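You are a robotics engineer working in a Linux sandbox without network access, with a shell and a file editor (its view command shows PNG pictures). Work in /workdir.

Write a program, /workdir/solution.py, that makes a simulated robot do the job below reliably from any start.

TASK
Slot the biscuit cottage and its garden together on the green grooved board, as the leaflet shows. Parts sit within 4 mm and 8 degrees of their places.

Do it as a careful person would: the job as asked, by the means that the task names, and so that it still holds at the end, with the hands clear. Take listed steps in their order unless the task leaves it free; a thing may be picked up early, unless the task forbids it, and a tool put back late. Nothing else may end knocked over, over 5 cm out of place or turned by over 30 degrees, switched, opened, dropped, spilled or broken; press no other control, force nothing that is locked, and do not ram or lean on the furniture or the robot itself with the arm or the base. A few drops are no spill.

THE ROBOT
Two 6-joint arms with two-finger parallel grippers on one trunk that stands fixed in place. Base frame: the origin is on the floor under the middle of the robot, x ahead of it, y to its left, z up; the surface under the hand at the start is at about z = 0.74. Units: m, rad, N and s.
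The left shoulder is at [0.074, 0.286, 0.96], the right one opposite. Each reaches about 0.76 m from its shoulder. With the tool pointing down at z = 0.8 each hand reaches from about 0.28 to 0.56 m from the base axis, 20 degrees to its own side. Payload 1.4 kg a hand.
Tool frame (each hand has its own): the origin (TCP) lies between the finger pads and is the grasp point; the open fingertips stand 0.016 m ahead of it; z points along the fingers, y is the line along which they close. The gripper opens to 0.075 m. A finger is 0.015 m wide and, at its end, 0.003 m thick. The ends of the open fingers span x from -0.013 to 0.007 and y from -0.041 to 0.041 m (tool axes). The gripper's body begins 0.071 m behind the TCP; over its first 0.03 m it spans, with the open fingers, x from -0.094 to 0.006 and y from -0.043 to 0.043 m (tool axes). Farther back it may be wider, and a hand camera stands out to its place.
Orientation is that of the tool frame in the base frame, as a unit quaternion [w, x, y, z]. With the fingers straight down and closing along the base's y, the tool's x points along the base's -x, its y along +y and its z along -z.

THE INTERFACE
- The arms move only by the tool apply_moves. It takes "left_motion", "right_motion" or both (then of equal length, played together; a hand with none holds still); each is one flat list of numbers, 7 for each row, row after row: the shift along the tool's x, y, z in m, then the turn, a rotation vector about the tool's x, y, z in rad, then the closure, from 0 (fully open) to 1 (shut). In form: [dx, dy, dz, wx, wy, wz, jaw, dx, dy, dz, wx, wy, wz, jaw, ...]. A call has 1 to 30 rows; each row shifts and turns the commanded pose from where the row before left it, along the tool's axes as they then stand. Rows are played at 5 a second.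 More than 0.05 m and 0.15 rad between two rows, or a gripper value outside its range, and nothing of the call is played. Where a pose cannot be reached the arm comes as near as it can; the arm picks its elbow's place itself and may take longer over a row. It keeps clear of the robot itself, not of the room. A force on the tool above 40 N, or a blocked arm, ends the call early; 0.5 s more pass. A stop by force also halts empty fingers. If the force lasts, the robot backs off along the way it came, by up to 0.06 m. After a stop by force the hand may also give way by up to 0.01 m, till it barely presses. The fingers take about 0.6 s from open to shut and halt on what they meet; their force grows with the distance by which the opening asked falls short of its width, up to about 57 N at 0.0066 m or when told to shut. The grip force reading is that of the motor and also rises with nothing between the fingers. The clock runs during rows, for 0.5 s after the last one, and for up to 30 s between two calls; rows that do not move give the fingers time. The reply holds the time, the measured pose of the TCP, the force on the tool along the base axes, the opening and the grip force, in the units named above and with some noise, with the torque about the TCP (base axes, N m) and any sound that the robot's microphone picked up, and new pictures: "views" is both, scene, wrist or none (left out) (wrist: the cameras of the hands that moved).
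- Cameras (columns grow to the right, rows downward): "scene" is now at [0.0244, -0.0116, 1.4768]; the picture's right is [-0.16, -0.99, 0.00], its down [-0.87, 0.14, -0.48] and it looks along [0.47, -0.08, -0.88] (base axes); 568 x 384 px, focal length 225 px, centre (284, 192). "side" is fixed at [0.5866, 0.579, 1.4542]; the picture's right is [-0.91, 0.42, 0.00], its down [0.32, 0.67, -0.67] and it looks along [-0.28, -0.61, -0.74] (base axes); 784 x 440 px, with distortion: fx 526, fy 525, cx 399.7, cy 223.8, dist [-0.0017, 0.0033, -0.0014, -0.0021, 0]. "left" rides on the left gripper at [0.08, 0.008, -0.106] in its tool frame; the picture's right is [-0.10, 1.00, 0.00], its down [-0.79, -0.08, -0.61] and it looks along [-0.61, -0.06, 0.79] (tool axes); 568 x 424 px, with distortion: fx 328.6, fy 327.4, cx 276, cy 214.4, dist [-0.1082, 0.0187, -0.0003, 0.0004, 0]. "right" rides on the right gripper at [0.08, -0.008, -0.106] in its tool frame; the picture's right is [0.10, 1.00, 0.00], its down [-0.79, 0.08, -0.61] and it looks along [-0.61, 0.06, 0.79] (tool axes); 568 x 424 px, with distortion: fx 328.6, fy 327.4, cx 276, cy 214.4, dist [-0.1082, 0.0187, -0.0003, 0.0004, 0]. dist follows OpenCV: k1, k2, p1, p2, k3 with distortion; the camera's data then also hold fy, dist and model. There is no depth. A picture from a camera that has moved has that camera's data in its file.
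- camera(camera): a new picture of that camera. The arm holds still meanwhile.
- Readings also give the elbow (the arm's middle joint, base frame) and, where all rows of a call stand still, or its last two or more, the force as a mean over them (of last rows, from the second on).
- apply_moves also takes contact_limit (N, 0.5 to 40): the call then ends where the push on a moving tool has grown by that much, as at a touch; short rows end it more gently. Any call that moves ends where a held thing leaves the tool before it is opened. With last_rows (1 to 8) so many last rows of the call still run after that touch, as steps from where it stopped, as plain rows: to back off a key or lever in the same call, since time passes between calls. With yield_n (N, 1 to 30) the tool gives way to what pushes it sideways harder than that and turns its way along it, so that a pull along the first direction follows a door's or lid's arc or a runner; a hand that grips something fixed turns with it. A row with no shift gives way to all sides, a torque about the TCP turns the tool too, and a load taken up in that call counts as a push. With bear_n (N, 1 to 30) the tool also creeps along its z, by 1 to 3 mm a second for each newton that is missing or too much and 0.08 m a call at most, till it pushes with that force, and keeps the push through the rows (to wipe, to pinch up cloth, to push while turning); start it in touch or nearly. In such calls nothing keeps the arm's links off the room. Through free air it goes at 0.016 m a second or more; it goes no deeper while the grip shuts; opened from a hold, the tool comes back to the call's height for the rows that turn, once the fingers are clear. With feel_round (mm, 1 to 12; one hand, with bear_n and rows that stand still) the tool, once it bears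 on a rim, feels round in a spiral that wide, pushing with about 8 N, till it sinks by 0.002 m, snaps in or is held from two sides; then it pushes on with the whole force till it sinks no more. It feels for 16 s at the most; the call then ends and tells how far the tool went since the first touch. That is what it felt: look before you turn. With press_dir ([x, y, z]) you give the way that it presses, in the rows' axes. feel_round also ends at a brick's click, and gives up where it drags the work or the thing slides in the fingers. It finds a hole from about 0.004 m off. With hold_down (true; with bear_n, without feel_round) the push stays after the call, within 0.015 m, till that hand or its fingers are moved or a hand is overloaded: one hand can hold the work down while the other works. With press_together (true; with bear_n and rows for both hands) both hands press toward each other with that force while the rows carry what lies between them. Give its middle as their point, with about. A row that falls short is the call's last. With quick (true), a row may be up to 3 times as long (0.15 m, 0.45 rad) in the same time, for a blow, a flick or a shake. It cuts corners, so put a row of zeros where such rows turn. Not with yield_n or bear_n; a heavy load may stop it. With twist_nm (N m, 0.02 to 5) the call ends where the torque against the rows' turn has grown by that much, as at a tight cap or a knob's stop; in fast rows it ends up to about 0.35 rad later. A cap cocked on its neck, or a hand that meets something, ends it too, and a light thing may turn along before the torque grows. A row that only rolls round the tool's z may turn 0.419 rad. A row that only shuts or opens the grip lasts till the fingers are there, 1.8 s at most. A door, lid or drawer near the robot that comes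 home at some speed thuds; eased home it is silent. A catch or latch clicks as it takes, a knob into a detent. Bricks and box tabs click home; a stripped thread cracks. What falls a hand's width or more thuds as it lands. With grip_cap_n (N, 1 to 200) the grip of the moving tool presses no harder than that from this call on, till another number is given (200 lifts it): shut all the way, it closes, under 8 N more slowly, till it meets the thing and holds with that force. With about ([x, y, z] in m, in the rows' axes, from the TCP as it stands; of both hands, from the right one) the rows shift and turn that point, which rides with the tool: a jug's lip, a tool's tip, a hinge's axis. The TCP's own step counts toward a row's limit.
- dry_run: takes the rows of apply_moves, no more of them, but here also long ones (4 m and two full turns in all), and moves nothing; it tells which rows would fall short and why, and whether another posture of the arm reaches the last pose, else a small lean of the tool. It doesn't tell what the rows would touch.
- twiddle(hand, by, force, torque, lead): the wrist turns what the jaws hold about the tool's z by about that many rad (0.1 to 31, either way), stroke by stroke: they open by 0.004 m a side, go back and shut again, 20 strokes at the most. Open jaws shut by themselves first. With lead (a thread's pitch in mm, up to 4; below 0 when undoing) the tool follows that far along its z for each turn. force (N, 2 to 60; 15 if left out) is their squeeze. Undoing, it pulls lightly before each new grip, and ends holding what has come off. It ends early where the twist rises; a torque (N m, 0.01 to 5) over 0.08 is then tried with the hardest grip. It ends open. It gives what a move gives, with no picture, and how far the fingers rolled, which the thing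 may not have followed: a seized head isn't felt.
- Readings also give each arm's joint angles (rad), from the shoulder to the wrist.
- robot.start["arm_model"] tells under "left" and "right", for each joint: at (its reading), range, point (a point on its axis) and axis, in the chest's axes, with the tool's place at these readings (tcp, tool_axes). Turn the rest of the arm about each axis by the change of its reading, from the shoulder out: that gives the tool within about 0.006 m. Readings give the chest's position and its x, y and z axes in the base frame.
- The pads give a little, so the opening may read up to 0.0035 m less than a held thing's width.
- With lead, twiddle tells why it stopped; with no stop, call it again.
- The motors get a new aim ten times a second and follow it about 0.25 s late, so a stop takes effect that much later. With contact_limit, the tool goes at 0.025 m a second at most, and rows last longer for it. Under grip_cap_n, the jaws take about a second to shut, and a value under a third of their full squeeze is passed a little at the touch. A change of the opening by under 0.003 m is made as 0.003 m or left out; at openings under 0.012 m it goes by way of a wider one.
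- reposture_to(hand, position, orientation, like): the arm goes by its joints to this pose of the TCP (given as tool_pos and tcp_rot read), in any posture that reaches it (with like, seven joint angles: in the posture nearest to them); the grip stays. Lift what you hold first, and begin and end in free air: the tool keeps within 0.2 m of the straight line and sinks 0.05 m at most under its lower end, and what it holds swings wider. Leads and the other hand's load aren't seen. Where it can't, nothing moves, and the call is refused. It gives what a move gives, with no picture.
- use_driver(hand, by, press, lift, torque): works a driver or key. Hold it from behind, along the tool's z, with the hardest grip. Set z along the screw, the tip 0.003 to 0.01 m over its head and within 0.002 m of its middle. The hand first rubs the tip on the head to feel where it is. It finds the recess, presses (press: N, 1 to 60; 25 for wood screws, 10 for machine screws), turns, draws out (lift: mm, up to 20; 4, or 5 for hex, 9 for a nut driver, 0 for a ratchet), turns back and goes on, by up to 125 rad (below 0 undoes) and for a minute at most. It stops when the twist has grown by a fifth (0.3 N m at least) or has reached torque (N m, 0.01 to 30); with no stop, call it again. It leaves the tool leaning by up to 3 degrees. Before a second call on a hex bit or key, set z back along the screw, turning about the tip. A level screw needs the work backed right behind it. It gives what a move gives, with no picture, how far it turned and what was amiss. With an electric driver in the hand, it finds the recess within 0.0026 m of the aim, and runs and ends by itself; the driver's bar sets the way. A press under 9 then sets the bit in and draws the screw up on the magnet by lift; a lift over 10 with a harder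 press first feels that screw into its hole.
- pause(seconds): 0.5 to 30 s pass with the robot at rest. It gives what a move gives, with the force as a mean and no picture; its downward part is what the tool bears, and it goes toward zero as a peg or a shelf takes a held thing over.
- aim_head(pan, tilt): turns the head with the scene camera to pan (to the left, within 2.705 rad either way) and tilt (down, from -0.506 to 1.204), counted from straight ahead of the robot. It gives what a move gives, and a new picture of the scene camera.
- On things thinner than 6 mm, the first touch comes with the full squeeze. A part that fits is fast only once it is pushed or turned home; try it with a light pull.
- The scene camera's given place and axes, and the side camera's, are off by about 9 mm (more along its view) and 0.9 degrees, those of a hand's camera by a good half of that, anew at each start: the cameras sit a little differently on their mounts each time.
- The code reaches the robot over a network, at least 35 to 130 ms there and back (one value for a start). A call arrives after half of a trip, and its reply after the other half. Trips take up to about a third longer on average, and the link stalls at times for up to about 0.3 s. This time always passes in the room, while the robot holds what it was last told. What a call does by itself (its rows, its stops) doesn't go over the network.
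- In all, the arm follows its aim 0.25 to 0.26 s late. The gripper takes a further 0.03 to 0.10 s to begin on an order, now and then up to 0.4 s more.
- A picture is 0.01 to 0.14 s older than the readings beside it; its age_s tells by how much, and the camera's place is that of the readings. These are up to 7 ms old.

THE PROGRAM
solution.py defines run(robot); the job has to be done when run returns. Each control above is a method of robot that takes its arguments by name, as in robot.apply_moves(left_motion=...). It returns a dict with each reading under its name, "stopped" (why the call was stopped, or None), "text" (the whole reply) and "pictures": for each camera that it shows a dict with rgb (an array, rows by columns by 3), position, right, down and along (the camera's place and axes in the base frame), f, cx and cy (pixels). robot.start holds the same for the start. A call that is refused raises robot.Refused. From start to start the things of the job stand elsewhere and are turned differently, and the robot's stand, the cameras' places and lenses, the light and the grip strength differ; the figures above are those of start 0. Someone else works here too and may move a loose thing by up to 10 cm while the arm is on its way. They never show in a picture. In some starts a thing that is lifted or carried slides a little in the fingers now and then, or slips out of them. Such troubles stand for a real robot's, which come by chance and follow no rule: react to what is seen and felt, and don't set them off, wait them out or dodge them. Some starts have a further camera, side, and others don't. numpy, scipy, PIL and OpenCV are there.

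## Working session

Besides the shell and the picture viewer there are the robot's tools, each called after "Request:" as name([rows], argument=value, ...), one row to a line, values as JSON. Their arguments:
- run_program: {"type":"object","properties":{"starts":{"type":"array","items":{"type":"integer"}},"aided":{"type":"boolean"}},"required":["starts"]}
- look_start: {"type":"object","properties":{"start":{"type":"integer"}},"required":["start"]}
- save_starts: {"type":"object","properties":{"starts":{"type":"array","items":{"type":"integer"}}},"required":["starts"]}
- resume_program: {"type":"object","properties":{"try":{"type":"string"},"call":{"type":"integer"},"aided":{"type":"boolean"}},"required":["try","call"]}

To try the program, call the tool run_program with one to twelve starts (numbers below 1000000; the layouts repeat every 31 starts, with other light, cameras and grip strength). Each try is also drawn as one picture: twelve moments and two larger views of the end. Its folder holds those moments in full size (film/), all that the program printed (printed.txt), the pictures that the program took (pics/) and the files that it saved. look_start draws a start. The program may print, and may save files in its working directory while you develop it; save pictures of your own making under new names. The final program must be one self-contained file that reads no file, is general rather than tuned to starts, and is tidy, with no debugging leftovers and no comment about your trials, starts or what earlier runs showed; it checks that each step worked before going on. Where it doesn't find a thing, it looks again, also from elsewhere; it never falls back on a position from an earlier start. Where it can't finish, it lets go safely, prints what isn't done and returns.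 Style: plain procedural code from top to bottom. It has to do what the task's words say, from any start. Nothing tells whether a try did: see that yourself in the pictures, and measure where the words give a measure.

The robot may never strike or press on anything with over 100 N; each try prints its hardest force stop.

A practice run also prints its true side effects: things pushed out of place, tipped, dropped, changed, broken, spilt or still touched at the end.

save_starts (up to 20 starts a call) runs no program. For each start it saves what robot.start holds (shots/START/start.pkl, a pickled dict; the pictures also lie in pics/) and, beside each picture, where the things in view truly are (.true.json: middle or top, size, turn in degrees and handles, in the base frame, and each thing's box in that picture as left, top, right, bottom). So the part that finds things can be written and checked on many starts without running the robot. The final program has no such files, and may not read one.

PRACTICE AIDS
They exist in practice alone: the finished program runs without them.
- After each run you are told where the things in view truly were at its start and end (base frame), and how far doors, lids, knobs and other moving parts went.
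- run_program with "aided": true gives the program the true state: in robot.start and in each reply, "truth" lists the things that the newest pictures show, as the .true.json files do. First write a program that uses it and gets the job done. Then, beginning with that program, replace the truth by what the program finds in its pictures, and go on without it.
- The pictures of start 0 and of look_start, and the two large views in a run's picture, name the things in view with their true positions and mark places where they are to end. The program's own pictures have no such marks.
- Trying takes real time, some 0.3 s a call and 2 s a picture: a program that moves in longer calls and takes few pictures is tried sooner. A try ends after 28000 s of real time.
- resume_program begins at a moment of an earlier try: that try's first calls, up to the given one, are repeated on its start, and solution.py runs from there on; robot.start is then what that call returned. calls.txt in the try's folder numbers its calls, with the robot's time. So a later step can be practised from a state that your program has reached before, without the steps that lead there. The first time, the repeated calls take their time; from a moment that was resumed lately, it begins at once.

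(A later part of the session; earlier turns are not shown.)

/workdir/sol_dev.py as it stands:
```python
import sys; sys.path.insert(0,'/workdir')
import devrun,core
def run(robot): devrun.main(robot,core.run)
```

View /workdir/runs/052_start103/film.png

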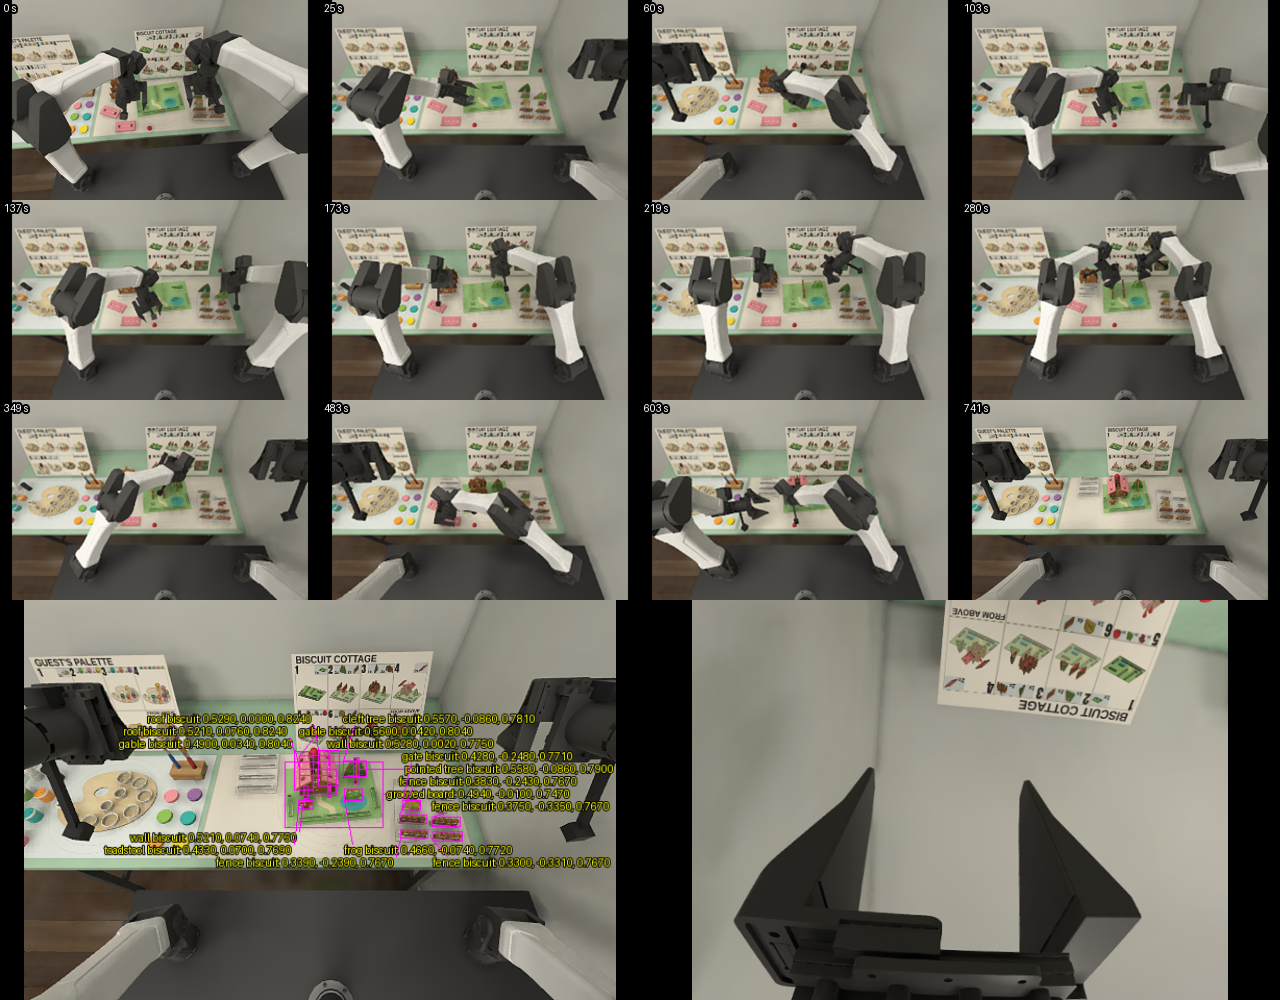

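```bash
cd /workdir && ls runs/052_start103 && ls runs/052_start103/pics | wc -l && tail -5 runs/052_start103/calls.txt | cut -c1-300 && cat devrun.py
```

```text
calls.txt
film
film.png
pics
printed.txt
solution.py
234
413 697.1 s apply_moves
414 699.3 s apply_moves
415 699.3 s camera
416 734.7 s apply_moves
417 741.2 s apply_moves
"""dev wrapper: logs world snapshots at each picture, and prints what the helpers do"""
import sys,time,copy,pickle
import core
from core import *
LOG=[];T0=time.time()
def say(*a): print('%4d'%(time.time()-T0),*a,flush=True)
def snap(w): return copy.deepcopy({k:(v.astype('f8') if k=='cov' else v) for k,v in w.items() if k not in('robot','reading','lens')})|{'reading':{k:v for k,v in w['reading'].items() if k not in('pictures','arm_model')}}
def f(x,k=1e3,n=1): return np.round(np.asarray(x,float)*k,n)
def six(x): return '%s %s'%(f(x[:3]),f(x[3:],1/DEG))
class Spy:
    def __init__(s,r): s.r=r;s.start=r.start;s.Refused=r.Refused;s.n=0;s.truth=None
    def __getattr__(s,k):
        def call(**a):
            r=getattr(s.r,k)(**a);s.n+=1;s.last=r
            if r.get('truth'): s.truth=r['truth']
            ex=[l for l in r['text'].split('\n') if 'sound' in l or 'reach' in l or 'leant' in l or 'clear of' in l]
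            if r.get('stopped') or ex: say('  !! call',s.n,k,r.get('stopped'),ex)
            return r
        return call
def wrap(name,after):
    g=getattr(core,name)
    def h(*a,**k):
        r=g(*a,**k);after(r,*a,**k);return r
    setattr(core,name,h)
def _look(v,w,c):
    pic=dict(w['robot'].last['pictures'][c]);pic['rgb']=cv2.imencode('.png',pic['rgb'])[1]
    LOG.append({'world':snap(w),'camera':c,'pic':pic,'call':w['robot'].n,'truth':w['robot'].truth});v['no']=len(LOG)-1
wrap('look',_look)
_track=core.track
def track_(w,v,name,*a,**k):
    b=inv(pose_of(w,v['camera']))@pose_of(w,name);l=w['things'][name]['local'].copy();r=_track(w,v,name,*a,**k)
    say('   pic',v.get('no'),v['camera'][:5],name,None if r is None else round(r,2),'rel',f(np.linalg.norm(to_six(inv(b)@inv(pose_of(w,v['camera']))@pose_of(w,name))[:3])),'own',six(to_six(inv(l)@w['things'][name]['local'])),true_off(w,name) if w['things'][name]['parent'] in('board',*HANDS) else '')
    if 'no' in v: LOG[v['no']]['after']=snap(w)
    return r
core.track=track_
wrap('travel',lambda r,w,h,*a,**k:say('  travel',h,r,f(pose_of(w,h)[:3,3],1,3),'lead',six(core.lead_of(w,h)),'call',w['robot'].n))
def main(robot,body):
    out=sys.stdout;sys.stdout=open('dev.txt','w',buffering=1)
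    try: body(Spy(robot))
    except Exception:
        import traceback;traceback.print_exc(file=sys.stdout);traceback.print_exc(file=out)
    finally:
        pickle.dump(LOG,open('log.pkl','wb'));pickle.dump(STEPS,open('steps.pkl','wb'));sys.stdout=out
        pickle.dump([x for h in HANDS for x in [e for e in LOG if e['camera']==h][:1]],open('lens.pkl','wb'))
def desc(p):
    T=p['grip']['tool'];return '%s %s %s%+d at %s tilt %d cost %.1f to %s %s'%(p['pick']['name'],p['hand'],'face' if p['grip']['width']<.012 else 'edge',round(np.degrees(np.arctan2(T[2,0],-T[2,2]))),f(T[:3,3],n=0),round(to_six(p['place']['tilt'])[3]/DEG),p['cost'],p['place']['parent'],f(p['place']['local'][:2,3],n=0))
_take=core.take
def take_(w,p):
    say('TAKE',desc(p),'call',w['robot'].n);r=_take(w,p);say(' took',r,w['reading'][p['hand']+'_grip_width'],w['reading'][p['hand']+'_gripper_force'],'call',w['robot'].n);return r
core.take=take_
def _set(r,w,h,g,n,seat):
    k=w['things'][n]['kind'];say(' set',r,n,'misfit',f(min(dev_misfit(w,n,q) for q in PLACES[k]),1),'pre',' '.join(TR),'call',w['robot'].n,'t',w['reading']['t']);TR.clear()
_seek=core.seek
def seek_(w,n):
    b=pose_of(w,n)[:3,3];say('SEEK',n,f(b,n=0),'call',w['robot'].n);r=_seek(w,n);say(' sought',r,n,f(pose_of(w,n)[:3,3],n=0));return r
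core.seek=seek_
_rake=core.rake
def rake_(w,n,t,d):
    say('RAKE',n,six(to_six(pose_of(w,n))),'way',f(pose_of(w,n)[:2,:3]@t,1,2),f(d),'call',w['robot'].n);r=_rake(w,n,t,d);say(' raked',r,n,six(to_six(pose_of(w,n))));return r
core.rake=rake_
wrap('table_sightings',lambda r,w,v,n,*a:say('   sight',n,[(round(float(s),2),*f(p[:2,3],n=0).tolist()) for s,p in r]))
wrap('set_in',_set)
_off=core.offset_from;TR=[]
def off_(w,n,t,way):
    r=_off(w,n,t,way);h=w['things'][n]['parent'];e='%.1f/%.1f/%.0f'%(r[0]*1e3,r[1]*1e3,-(pose_of(w,h)[:3,:3]@core.lead_of(w,h)[:3])@way*1e3)
    if not TR or TR[-1]!=e: TR.append(e)
    return r
core.offset_from=off_
def _low(r,*a): say('  lower',r,' '.join(TR));TR.clear()
wrap('lower',_low)
def _lin(r,*a): say('  line',r,' '.join(TR));TR.clear()
wrap('line_up',_lin)
wrap('sway',lambda r,*a:TR.append('W'))
wrap('watch',lambda r,w,h,n,*a,**k:say('  watch',h,r,'dist',f(np.linalg.norm((pose_of(w,h+' camera')-pose_of(w,n[0]))[:3,3]),n=0)))
STEPS=[]
_open=core.open_work
def open_(w,k):
    if not STEPS or STEPS[-1]['call']!=w['robot'].n: STEPS.append({'call':w['robot'].n,'kind':k,'world':snap(w)})
    return _open(w,k)
core.open_work=open_
def restore(robot,run,call):
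    import glob
    d=glob.glob(f'/workdir/runs/{run}*/')[0];S=[s for s in pickle.load(open(d+'steps.pkl','rb')) if s['call']==call][0]
    w=S['world'];w.setdefault('drawn',np.zeros(3));w['robot']=robot;robot.n=call;w['lens']={}
    for h in HANDS:
        q=dict(next(x for x in pickle.load(open(d+'lens.pkl','rb')) if x['camera']==h)['pic']);q['rgb']=cv2.imdecode(q['rgb'],1);w['lens'][h]=make_view(q);LOG.append({'camera':h,'pic':dict(q,rgb=cv2.imencode('.png',q['rgb'])[1]),'world':snap(w)})
    return w,S['kind']
def true_off(w,name):
    '''true minus estimated place of a part's middle against the board (board axes, mm)'''
    T=w['robot'].truth
    if not T: return ''
    k=w['things'][name]['kind'];B=[t for t in T if 'board' in t['name']];P=[t for t in T if t['name'].startswith(k)]
    if not(B and P) or k not in SKINS or k=='board': return ''
    Bt=shift(*B[0]['centre'][:2],TABLE_Z)@turn(z=B[0]['yaw']*DEG)
    e=carry(inv(pose_of(w,'board'))@pose_of(w,name),(SKINS[k].min(0)+SKINS[k].max(0))/2)
    t=min(P,key=lambda t:np.linalg.norm(carry(inv(Bt),np.array(t['centre']))-e))
    return 'TRUE-EST %s tilt %s/%.0f'%(f(carry(inv(Bt),np.array(t['centre']))-e),t['tilt'],np.degrees(np.arccos(pose_of(w,name)[2,2])))
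def _reach(r,w,h,g,*a): say('   reach',r,six(to_six(inv(g)@pose_of(w,h))),'call',w['robot'].n)
wrap('reach',_reach)
def _survey(r,w):
    say('survey',r)
    for n in children(w,None): say('  ',n,six(to_six(pose_of(w,n))))
wrap('survey',_survey)
wrap('build',lambda r,w,k:r or say('FAILED',k))
_review=core.review
def review_(w): say('REVIEW call',w['robot'].n);_review(w)
core.review=review_
def _end(r,w):
    say('END t',w['reading']['t'],'cpu',round(time.process_time()),'open',{k:len(_open(w,k)[0]) for k in ORDER if _open(w,k)[0]})
    say('  worst',max((min(dev_misfit(w,n,q) for q in PLACES[t['kind']]),n) for n,t in w['things'].items() if t['kind'] in PLACES))
wrap('clear_hands',_end)
def dev_misfit(w,n,q):
    t=w['things'][n];l=t['local'];t['local']=inv(pose_of(w,'board'))@pose_of(w,n);r=core.misfit(w,n,q);t['local']=l;return r
wrap('measure_room',lambda r,w,v:say('  room wall',f(w['wall'],n=0),'leaflet',f(w['leaflet'],n=0)))
wrap('squeeze',lambda r,w,h,*a:say('   squeezed',f(w['reading'][h+'_grip_width']),w['reading'][h+'_gripper_force']))

PLAYS=open('plays.txt','w',buffering=1) if 'runs' not in __import__('os').listdir('.') else None
def _play(r,w,h,*a,**k):
    if PLAYS:
        R=w['reading'];T=read_pose(R,h);L=core.lead_of(w,h)
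        print(w['robot'].n,h[0],'t',R['t'],'pos',f(T[:3,3]),'lead',f(T[:3,:3]@L[:3]),f(T[:3,:3]@L[3:],1/DEG),'dq',f(joints_for(SHOULDER[h],w['aim'][h])-w['joints'][h],n=0),'q',f(w['joints'][h],1,2),'F',R.get(h+'_force'),f(R[h+'_grip_width']),R[h+'_gripper_force'],file=PLAYS)
wrap('play',_play)
```

View /workdir/runs/052_start109/film.png

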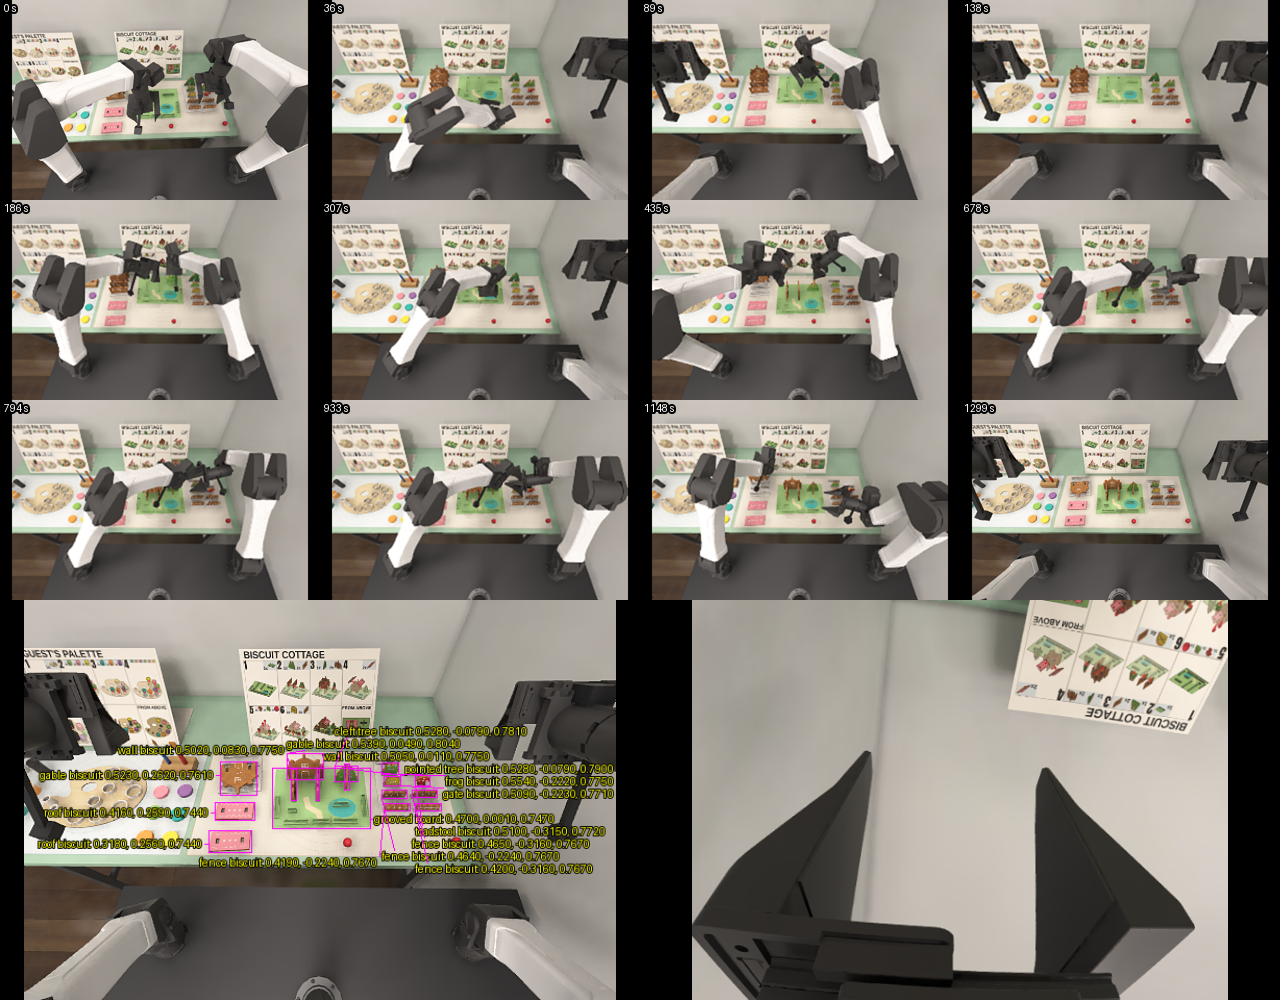

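```bash
cd /workdir && cat src/j_job.py
```

```text
# ---------------------------------------------------------------- taking and setting parts

IN_HAND = spread(1.5, 0.6, 1.5, 0.6, 2, 0.6)
SLIDES = (spread(4, 0.3, 4, 0.5, 6, 0.5), spread(10, 0.5, 10, 2, 18, 2))
PRESSED = spread(0.7, 0.2, 0.7, 0.4, 4, 0.4)
SETTLED = spread(0.8, 0.8, 0.8, 1.5, 1, 1)
THIN = 12 * MM


def jostle(world, plate):
    """Allows for a loose plate having shifted a little under a part."""
    if plate:
        loosen(world, plate, on_table(0.7, 0.4))


def standoff(world, hand, name, tool, opening):
    """The pose, just clear of the part, from which the fingers slide straight onto it at this tool pose."""
    shoulder, around = shoulder_of(world, hand), surroundings(world, [name])
    part, out = cKDTree(skin_of(bodies_of(world, [name]))), way_out(pose_of(world, name))
    options = [(-np.inf, shift(*out * 0.02) @ tool)]
    for way in (out, unit(out - tool[:3, 2]), -tool[:3, 2]):
        room = 12 * MM
        for far in np.arange(0.02, 0.11, 0.01):
            pose = shift(*way * far) @ tool
            if strain(world, hand, pose) == np.inf:
                break
            joints = joints_for(shoulder, pose)
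            room = min(room, arm_gap(world, around, hand, joints, opening))
            clear = min(part.query(skin_of(arm_bodies(shoulder, joints, 0)[:2]))[0].min(), 18 * MM)
            options.append((room + clear - far / 20, pose))
    return max(options, key=lambda option: option[0])[1]


def squeeze(world, hand, grip, kind):
    """Shuts the fingers gently: to a capped force or, on a biscuit's faces, where a cap is overshot, to a set opening.

    The jaws go by whole millimetres from where they stand, by twice that when under 10 mm, and make up any
    rest with a jerk; so the opening asked for lies just over one of these steps."""
    if grip["width"] < THIN:
        set_opening(world, hand, 5.15 * MM + 2 * ((world["reading"][hand + "_grip_width"] - 0.35 * MM) % MM))
        play(world, hand, [world["aim"][hand]] * 4, grip_cap_n=200)
        return
    set_opening(world, hand, 0)
    for _ in range(4):
        width = world["reading"][hand + "_grip_width"]
        play(world, hand, [world["aim"][hand]], grip_cap_n=4 if kind == "gumdrop" else 10)
        if width - world["reading"][hand + "_grip_width"] < MM:
            break


def holding(world, hand, grip):
    width, force = (world["reading"][hand + key] for key in ("_grip_width", "_gripper_force"))
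    return -5 * MM < width - grip["width"] < 4 * MM and (force > 1.5 or grip["width"] > THIN)


def still_there(world, hand, name):
    """Looks at a thing once more before this hand goes down to it, if need be with the other hand too."""
    return (fits(track(world, look(world, hand), name, NUDGED))
            or watch(world, other(hand), showing(world, name))
            and fits(track(world, look(world, other(hand)), name, NUDGED)))


def take(world, plan):
    """Looks for the part once more, grips it and lifts it out of its seat; True if the hand then holds it."""
    hand, grip, name = plan["hand"], plan["grip"], plan["pick"]["name"]
    kind, group = world["things"][name]["kind"], world["things"][name]["parent"] or name
    opening, tool = opening_for(grip, 8 * MM), plan["pick"]["likeness"] @ grip["tool"]
    planned = pose_of(world, name) @ tool
    away = standoff(world, hand, name, planned, opening) @ inv(planned)
    if not travel(world, hand, joints_for(shoulder_of(world, hand), away @ planned), opening):
        return False
    if not still_there(world, hand, group):
        seek(world, group)
        return False
    goal = pose_of(world, name) @ tool
    if np.linalg.norm(to_six(inv(planned) @ goal) * (1, 1, 1, 0.1, 0.1, 0.1)) > 12 * MM:
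        return False
    arrived = (reach(world, hand, away @ goal, np.array([3, 1.2, 6]) * MM)
               and reach(world, hand, shift(*away[:3, 3] * 0.35) @ goal, np.array([3, 1.2, 4]) * MM, 2)
               and reach(world, hand, goal, np.array([2, 1, 1.5]) * MM, 3))
    if arrived:
        squeeze(world, hand, grip, kind)
    if not (arrived and holding(world, hand, grip)):
        set_opening(world, hand, opening)
        relax(world, hand)
        reach(world, hand, away @ goal, 6 * MM)
        if not inspect(world, name):
            seek(world, name)
        return False
    out = way_out(pose_of(world, name))
    off = to_six(inv(goal) @ pose_of(world, hand)) * (1, 0, 1, 0, 1, 0)
    world["things"][name].update(parent=hand, local=inv(grip["tool"] @ from_six(off)))
    reset_unknowns(world, name, own_axes(world, name, IN_HAND))
    jostle(world, plan["pick"]["parent"])
    reach(world, hand, shift(*out * (plan["pick"]["entry"] + HOVER + 4 * MM)) @ pose_of(world, hand), 4 * MM)
    return True


def target_of(world, seat):
    """The pose in which a part is let go in this seat."""
    return pose_of(world, seat["parent"]) @ seat["local"] @ seat["tilt"] @ seat["likeness"]


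def offset_from(world, name, target, way):
    """How high the part is above the target pose, and the most that a point near its foot is aside of it."""
    skin = SKINS[world["things"][name]["kind"]]
    points = skin[skin[:, 2] < 30 * MM][::7]
    off = carry(pose_of(world, name), points) - carry(target, points)
    return (off @ way).mean(), np.linalg.norm(off - np.outer(off @ way, way), axis=1).max()


def line_up(world, hand, name, seat, way):
    """Brings the held part to rest just above its seat, checking each step with the hand's camera; True if it is then in line."""
    for _ in range(8):
        height, aside = offset_from(world, name, target_of(world, seat), way)
        if aside < 0.9 * MM and height < seat["entry"] + 8 * MM:
            return True
        hover = shift(*way * np.clip(height - MM, seat["entry"] + 4 * MM, seat["entry"] + 7 * MM))
        if not glide(world, hand, hover @ target_of(world, seat) @ inv(world["things"][name]["local"])):
            return False
        if seat["parent"]:
            track(world, look(world, hand), seat["parent"])
    return offset_from(world, name, target_of(world, seat), way)[1] < 2.5 * MM


def lower(world, hand, name, target, way):
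    """Feeds the held part in step by step; True once it is down.

    Where slots or holes catch, it is raised and centred, or swayed under a light push. On a groove's rim
    that would only tip it in the fingers."""
    goal = target @ inv(world["things"][name]["local"])
    height, centrings, sways = offset_from(world, name, target, way)[0], 0, 0
    while height > 1.2 * MM:
        step = min(5.5 * MM, height + 2 * MM)
        if not glide(world, hand, shift(*way * (height - step)) @ goal, 4 * MM):
            return False
        before, (height, aside) = height, offset_from(world, name, target, way)
        push = -way @ pose_of(world, hand)[:3, :3] @ lead_of(world, hand)[:3]
        if before - height < 0.4 * step and push > 6 * MM * slackness(world, hand):
            if height < 3 * MM:
                break
            if world["things"][name]["kind"] not in ENTRY or sways == 2:
                return False
            if aside > 1.7 * MM and centrings <= sways:
                centrings += 1
                relax(world, hand)
                reach(world, hand, shift(*way * (height + 3 * MM)) @ goal, MM, 3)
            elif aside < 5 * MM:
                sways += 1
                sway(world, hand, target[:3, 0] * (3.5 + sways) * MM, np.cross(way, target[:3, 0]) * 4 * MM)
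            else:
                return False
            height = offset_from(world, name, target, way)[0]
    return True


def look_at_held(world, cameras, name, group, slacks):
    """Measures the held part against what it goes into; tells whether the cameras saw the one, and the other."""
    part_seen = group_seen = False
    for camera in cameras:
        view = look(world, camera)
        group_seen |= group is None or fits(track(world, view, group, NUDGED))
        part_seen |= fits(track(world, view, name, () if part_seen else slacks))
    return part_seen, group_seen


def misfit(world, name, place):
    """How far a part is from this place on what it stands on: its middle in mm, and its turn in degrees."""
    kind, off = world["things"][name]["kind"], inv(place) @ world["things"][name]["local"]
    middle = (SKINS[kind].min(0) + SKINS[kind].max(0)) / 2
    turned = min(np.linalg.norm(to_six(off @ likeness)[3:]) for likeness in likenesses(kind))
    return np.linalg.norm(carry(off, middle) - middle) / MM, (np.arccos(min(off[2, 2], 1)) if kind == "gumdrop" else turned) / DEG


def in_place(world, name, place):
    away, turned = misfit(world, name, place)
    return away < 3.5 and turned < 7


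def has_stayed(world, name, seat, camera):
    """Checks that a part sits where it was let go; it takes views from three sides to tell that it does not."""
    kind, local = world["things"][name]["kind"], seat["local"] @ seat["likeness"]
    for needed in (GOOD_SHARE, 0.6, 0.6):
        put(world, name, kind, seat["parent"], local, SETTLED if seat["parent"] else own_axes(world, name, on_table(3, 2)))
        share = confirm(world, look(world, camera), name)
        if (share or 0) >= needed and (seat["parent"] is None or in_place(world, name, local)):
            return True
        unlike = pose_of(world, camera + " camera")[:3, 3]
        camera = next((hand for hand in (other(camera), camera)
                       if watch(world, hand, [name], (0.2, 0.3), (25, 75), unlike)), camera)
    return fits(share) or inspect(world, name) or seek(world, name)


def let_go(world, hand, grip, name, seat, camera):
    """Opens the fingers, draws them clear and looks at the part."""
    opening = opening_for(grip, 4 * MM)
    set_opening(world, hand, opening)
    play(world, hand, [], grip_cap_n=200)
    put(world, name, world["things"][name]["kind"], seat["parent"], seat["local"] @ seat["likeness"], SETTLED)
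    jostle(world, seat["parent"])
    reach(world, hand, standoff(world, hand, name, pose_of(world, hand), opening), 6 * MM, 2)
    has_stayed(world, name, seat, camera)


def set_in(world, hand, grip, name, seat):
    """Carries the held part to a seat, feeds it in and, once it is seen to be down, lets go; False if it does not get so far."""
    group, way = seat["parent"], way_out(pose_of(world, seat["parent"]) @ seat["local"])
    hover = shift(*way * (seat["entry"] + HOVER + 3 * MM)) @ target_of(world, seat) @ grip["tool"]
    if not travel(world, hand, joints_for(shoulder_of(world, hand), hover)):
        return False
    cameras, misses = [hand], 0
    for _ in range(4):
        if not holding(world, hand, grip):
            return False
        unlike = pose_of(world, cameras[0] + " camera")[:3, 3]
        cameras = [other(hand)] * watch(world, other(hand), [name], unlike=unlike) + [hand]
        part_seen, group_seen = look_at_held(world, cameras, name, group, SLIDES)
        misses += not group_seen
        if misses == 2:
            seek(world, group)
            return False
        if np.linalg.norm(to_six(world["things"][name]["local"] @ grip["tool"]) * (1, 1, 1, 0.06, 0.06, 0.06)) > 12 * MM:
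            return False
        if not (part_seen and group_seen and line_up(world, hand, name, seat, way)):
            continue
        down = lower(world, hand, name, target_of(world, seat), way)
        relax(world, hand)
        jostle(world, group)
        loosen(world, name, own_axes(world, name, PRESSED))
        if holding(world, hand, grip) and (down or offset_from(world, name, target_of(world, seat), way)[0] < 6 * MM):
            if not look_at_held(world, cameras[:1], name, group, ())[0]:
                look_at_held(world, cameras, name, group, SLIDES)
            height, aside = offset_from(world, name, target_of(world, seat), way)
            if height < 4.5 * MM and aside < 4 * MM:
                let_go(world, hand, grip, name, seat, cameras[0])
                return True
        rise = seat["entry"] + HOVER + 3 * MM - offset_from(world, name, target_of(world, seat), way)[0]
        reach(world, hand, shift(*way * rise) @ pose_of(world, hand), 4 * MM, 2)
    return False


def deliver(world, plan):
    """Sets the held part in one of its seats or, failing that, anywhere it can wait; True if it got to its seat.

    A part that slips from the fingers is looked for in the seat under it, else all over the table."""
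    hand, name, seat = plan["hand"], plan["pick"]["name"], plan["place"]
    kind = world["things"][name]["kind"]
    for attempt in range(7):
        if not holding(world, hand, plan["grip"]):
            break
        grip = dict(plan["grip"], tool=inv(world["things"][name]["local"]))
        seats = plan["targets"] if attempt < 4 else vacant(world, kind, groove_seats(kind) + table_seats(kind, 3))
        station = best_station(world, {None: surroundings(world, [name])}, hand,
                               stations(world, hand, grip, kind, seats), opening_for(grip, 4 * MM), np.inf)
        seat = station or seat
        if station and set_in(world, hand, grip, name, station):
            return attempt < 4
    if not holding(world, hand, plan["grip"]):
        under = [each for each in (seat, plan["pick"]) if each["parent"] and np.linalg.norm(
            (target_of(world, each) - pose_of(world, name))[:3, 3] * (1, 1, 0.2)) < 0.02]
        if under:
            let_go(world, hand, plan["grip"], name, under[0], other(hand))
        else:
            set_opening(world, hand, opening_for(plan["grip"], 4 * MM))
            relax(world, hand)
            seek(world, name)
    return False


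# ---------------------------------------------------------------- sliding things into reach

RAKE_OPENING = {"board": 2 * MM, "roof": 66 * MM, "gumdrop": 8 * MM}
RAKE_SLACK = {"board": 6 * MM, "roof": 3 * MM, "gumdrop": 6 * MM}
SLIDE_LENGTHS = {"board": (0.04, 0.08), "roof": (0.05, 0.08), "gumdrop": (0.04, 0.07, 0.11, 0.15, 0.2)}
NEAREST_EDGE, MOST_DRAWN, AWKWARD = 0.19, 0.045, 2.5


def rake_options(kind, axis):
    """Where in a thing's frame the fingertips can slide it along this axis: behind a rail of the board, in a
    roof's two holes, or low down behind a gumdrop. Each option is a tool pose and its cost."""
    fingers = skin_of([{"pose": shift(y=side * RAKE_OPENING[kind] / 2), "solids": FINGERS[side]} for side in (-1, 1)])
    across, ball = np.cross(UP, axis), kind == "gumdrop"
    for lean, tilt, heading in product(np.arange(-50, 51, 10) if ball else np.arange(-30, 31, 15),
                                       np.arange(-70, 71, 5) if ball else [0], (0, 90, 180, 270)):
        tool = (turn(*across * lean * DEG) @ turn(*axis * tilt * DEG)
                @ turn(z=np.arctan2(axis[1], axis[0]) + heading * DEG) @ DOWN)
        cost, tips = (lean ** 2 + tilt ** 2) * DEG ** 2, carry(tool, fingers)
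        floor = tips[:, 2].min()
        tips = tips[tips[:, 2] < floor + {"board": 9, "roof": 1, "gumdrop": 20}[kind] * MM]
        ahead = tips @ axis + ball * np.interp((tips[:, 2] - floor) / MM + 3, *GUMDROP.T[::-1]) * MM
        touch = tips[ahead > ahead.max() - 2 * MM].mean(0)
        front = axis * ahead.max() + across * (touch @ across) + UP * floor
        if kind == "board":
            for rail in SHAPES["board"][1:1 + len(BOARD_GROOVES)]:
                low, high = np.sort(carry(rail["frame"], rail["box"]), 0)
                point = np.clip(-axis, low + 7 * MM * np.abs(across), high - 7 * MM * np.abs(across))
                yield shift(*point + 2.5 * MM * UP - RAKE_SLACK[kind] * axis - front) @ tool, cost + abs(point @ across) / 0.02
        elif kind == "roof" and abs(tool[0, 1]) > 0.99:
            yield shift(*3 * MM * UP - front) @ tool, cost
        elif ball and touch[2] - floor < 14 * MM and touch @ tool[:3, 2] > 0:
            yield shift(*3 * MM * UP - RAKE_SLACK[kind] * axis - front) @ tool, cost + heading % 180 / 200


def above(tool):
    return shift(z=0.014) @ tool @ shift(z=-0.025)


def plan_rake(world, name, axis, distance):
    """Each hand and tool pose, in the thing's frame, with the room to slide it so far along this axis; best first."""
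    kind, pose, options = world["things"][name]["kind"], pose_of(world, name), []
    with_it, without_it = surroundings(world, []), surroundings(world, [name, *children(world, name)])
    stroke = [shift(*axis * far) for far in np.arange(distance + RAKE_SLACK[kind], 0, -0.02)]
    for (tool, cost), hand in product(rake_options(kind, axis), HANDS):
        options.append((cost + max(strain(world, hand, pose @ each) for each in (tool, stroke[0] @ tool, above(tool))), hand, tool))
    for cost, hand, tool in sorted(options, key=lambda option: option[0]):
        shoulder = shoulder_of(world, hand)
        checks = [(above(tool), with_it, 6 * MM), (tool, without_it if kind == "roof" else with_it, MM)]
        if cost < np.inf and all(arm_gap(world, around, hand, joints_for(shoulder, pose @ each), RAKE_OPENING[kind]) > least
                                 for each, around, least in checks + [(step @ tool, without_it, 2 * MM) for step in stroke]):
            yield hand, tool


def rake(world, name, axis, distance):
    """Slides a thing along one of its own axes with the fingertips and looks where it went; False if no hand gets there."""
    kind, planned = world["things"][name]["kind"], pose_of(world, name)
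    for hand, tool in islice(plan_rake(world, name, axis, distance), 4):
        if travel(world, hand, joints_for(shoulder_of(world, hand), planned @ above(tool)), RAKE_OPENING[kind]):
            break
    else:
        return False
    if not still_there(world, hand, name):
        return seek(world, name)
    pose = pose_of(world, name)
    way, start = pose[:3, :3] @ axis, pose @ tool
    if (np.linalg.norm((pose - planned)[:3, 3]) < 8 * MM and reach(world, hand, shift(z=0.014) @ start, 1.5 * MM)
            and reach(world, hand, start, 1.2 * MM, 2)):
        for far in np.linspace(0, distance + RAKE_SLACK[kind], int(distance / 0.025) + 3)[1:]:
            lag = glide(world, hand, shift(*way * far) @ start, 4 * MM) and far - (pose_of(world, hand) - start)[:3, 3] @ way
            if not lag or lag > 0.025:
                break
        else:
            play(world, hand, [shift(*way * lag) @ world["aim"][hand]], 4 * MM)
    moved = way * max((pose_of(world, hand) - start)[:3, 3] @ way - RAKE_SLACK[kind], 0)
    relax(world, hand)
    world["drawn"] += moved * (name == "board")
    lay_down(world, name, shift(*moved) @ pose)
    for clear in (shift(*0.012 * UP - 4 * MM * way) @ pose_of(world, hand), shift(*moved) @ pose @ above(tool)):
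        glide(world, hand, clear)
    return still_there(world, hand, name) or seek(world, name)


def free_slides(world, name):
    """The straight slides of a thing that bump into nothing and that a hand can do, as axis and distance.

    Those that end most in the open come first."""
    kind, pose, group = world["things"][name]["kind"], pose_of(world, name), [name, *children(world, name)]
    skin, around, slides = skin_of(bodies_of(world, group))[::5], surroundings(world, group), []
    least = min(gap(around, skin, np.zeros(len(skin))) - MM, 4 * MM)
    if kind == "gumdrop":
        axes = [turn(z=angle)[:3, 0] @ pose[:3, :3] for angle in np.arange(0, 360, 5) * DEG]
    else:
        axes = [turn(z=angle)[:3, 0].round() for angle in np.arange(0, 360, 90) * DEG]
    for number, axis in enumerate(axes):
        for distance in SLIDE_LENGTHS[kind]:
            track = np.concatenate([skin + pose[:3, :3] @ axis * far for far in np.arange(distance, 0, -0.01)])
            if track[:, 0].min() < min(NEAREST_EDGE, skin[:, 0].min()) or gap(around, track, np.zeros(len(track))) < least:
                break
            end = carry(pose, axis * distance)
            crowding = max(0.07 - around["things"].query(end)[0], 0) + 2 * max(0.06 - end[1] + world["wall"], 0)
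            slides.append((crowding + abs(end[0] - 0.35) / 4 + distance / 6, number, distance))
    possible = cache(lambda number, distance: any(plan_rake(world, name, axes[number], distance)))
    return ((axes[number], distance) for _, number, distance in sorted(slides)
            if possible(number, 0.0) and possible(number, distance))


def hardship(world, kind, sources, targets):
    """The cost of the best move between these seats, up to a limit."""
    plan = plan_move(world, kind, sources, targets)
    return min(plan["cost"], 10) if plan else 10


def ease_reach(world, kind, names, place):
    """Slides a loose part that is hard to pick up, or else the board, to where the hands do better; False if nothing helps."""
    targets, sources = seats_for(kind, place), seats_of(world, names)
    loose = [name for name in names if kind in RAKE_OPENING and world["things"][name]["parent"] is None]
    stuck = bool(loose) and hardship(world, kind, sources, sources) > DETOUR
    for name in loose if stuck else ["board"]:
        thing, options = world["things"][name], []
        home = thing["local"]
        for axis, distance in chain([(UP, 0.0)], islice(free_slides(world, name), 8)):
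            thing["local"] = home @ shift(*axis * distance)
            sources = seats_of(world, [name] if stuck else names)
            hard_end = sources if stuck else targets
            cost = min(hardship(world, kind, sources, targets), hardship(world, kind, hard_end, hard_end) + 2 * DETOUR)
            thing["local"] = home
            too_far = not stuck and np.linalg.norm(world["drawn"] + home[:3, :3] @ axis * distance) > MOST_DRAWN
            options.append((cost + (0.7 + too_far if distance else 0), axis, distance))
            if stuck and cost < 1:
                break
        for cost, axis, distance in sorted(options[1:], key=lambda option: option[0]):
            if cost < options[0][0] and rake(world, name, axis, distance):
                return True
    return False


def return_board(world):
    """Slides the board back to within a few centimetres of where it was, as long as that makes headway."""
    away = np.inf
    while MOST_DRAWN < np.linalg.norm(world["drawn"]) < away - 5 * MM:
        drawn, away = world["drawn"] @ pose_of(world, "board")[:3, :3], np.linalg.norm(world["drawn"])
        axis = -np.sign(drawn) * (np.abs(drawn) == np.abs(drawn).max())
        rake(world, "board", axis, min(abs(drawn @ axis) - 0.02, 0.07))
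```

```bash
cd /workdir && cp solution.py fallback1.py && cp sol_dev.py solution.py && cat sm.sh
```

```text
#!/bin/bash
for d in /workdir/runs/$1_*; do echo "== $(basename $d)"; grep -E "END|DROP|worst|FAILED|SEEK|sought|survey False|RAKE|!!|set False|took False|Error" $d/dev.txt | sed 's/np.float64//g;s/  */ /g' | cut -c1-130 | head -${2:-14}; done
```

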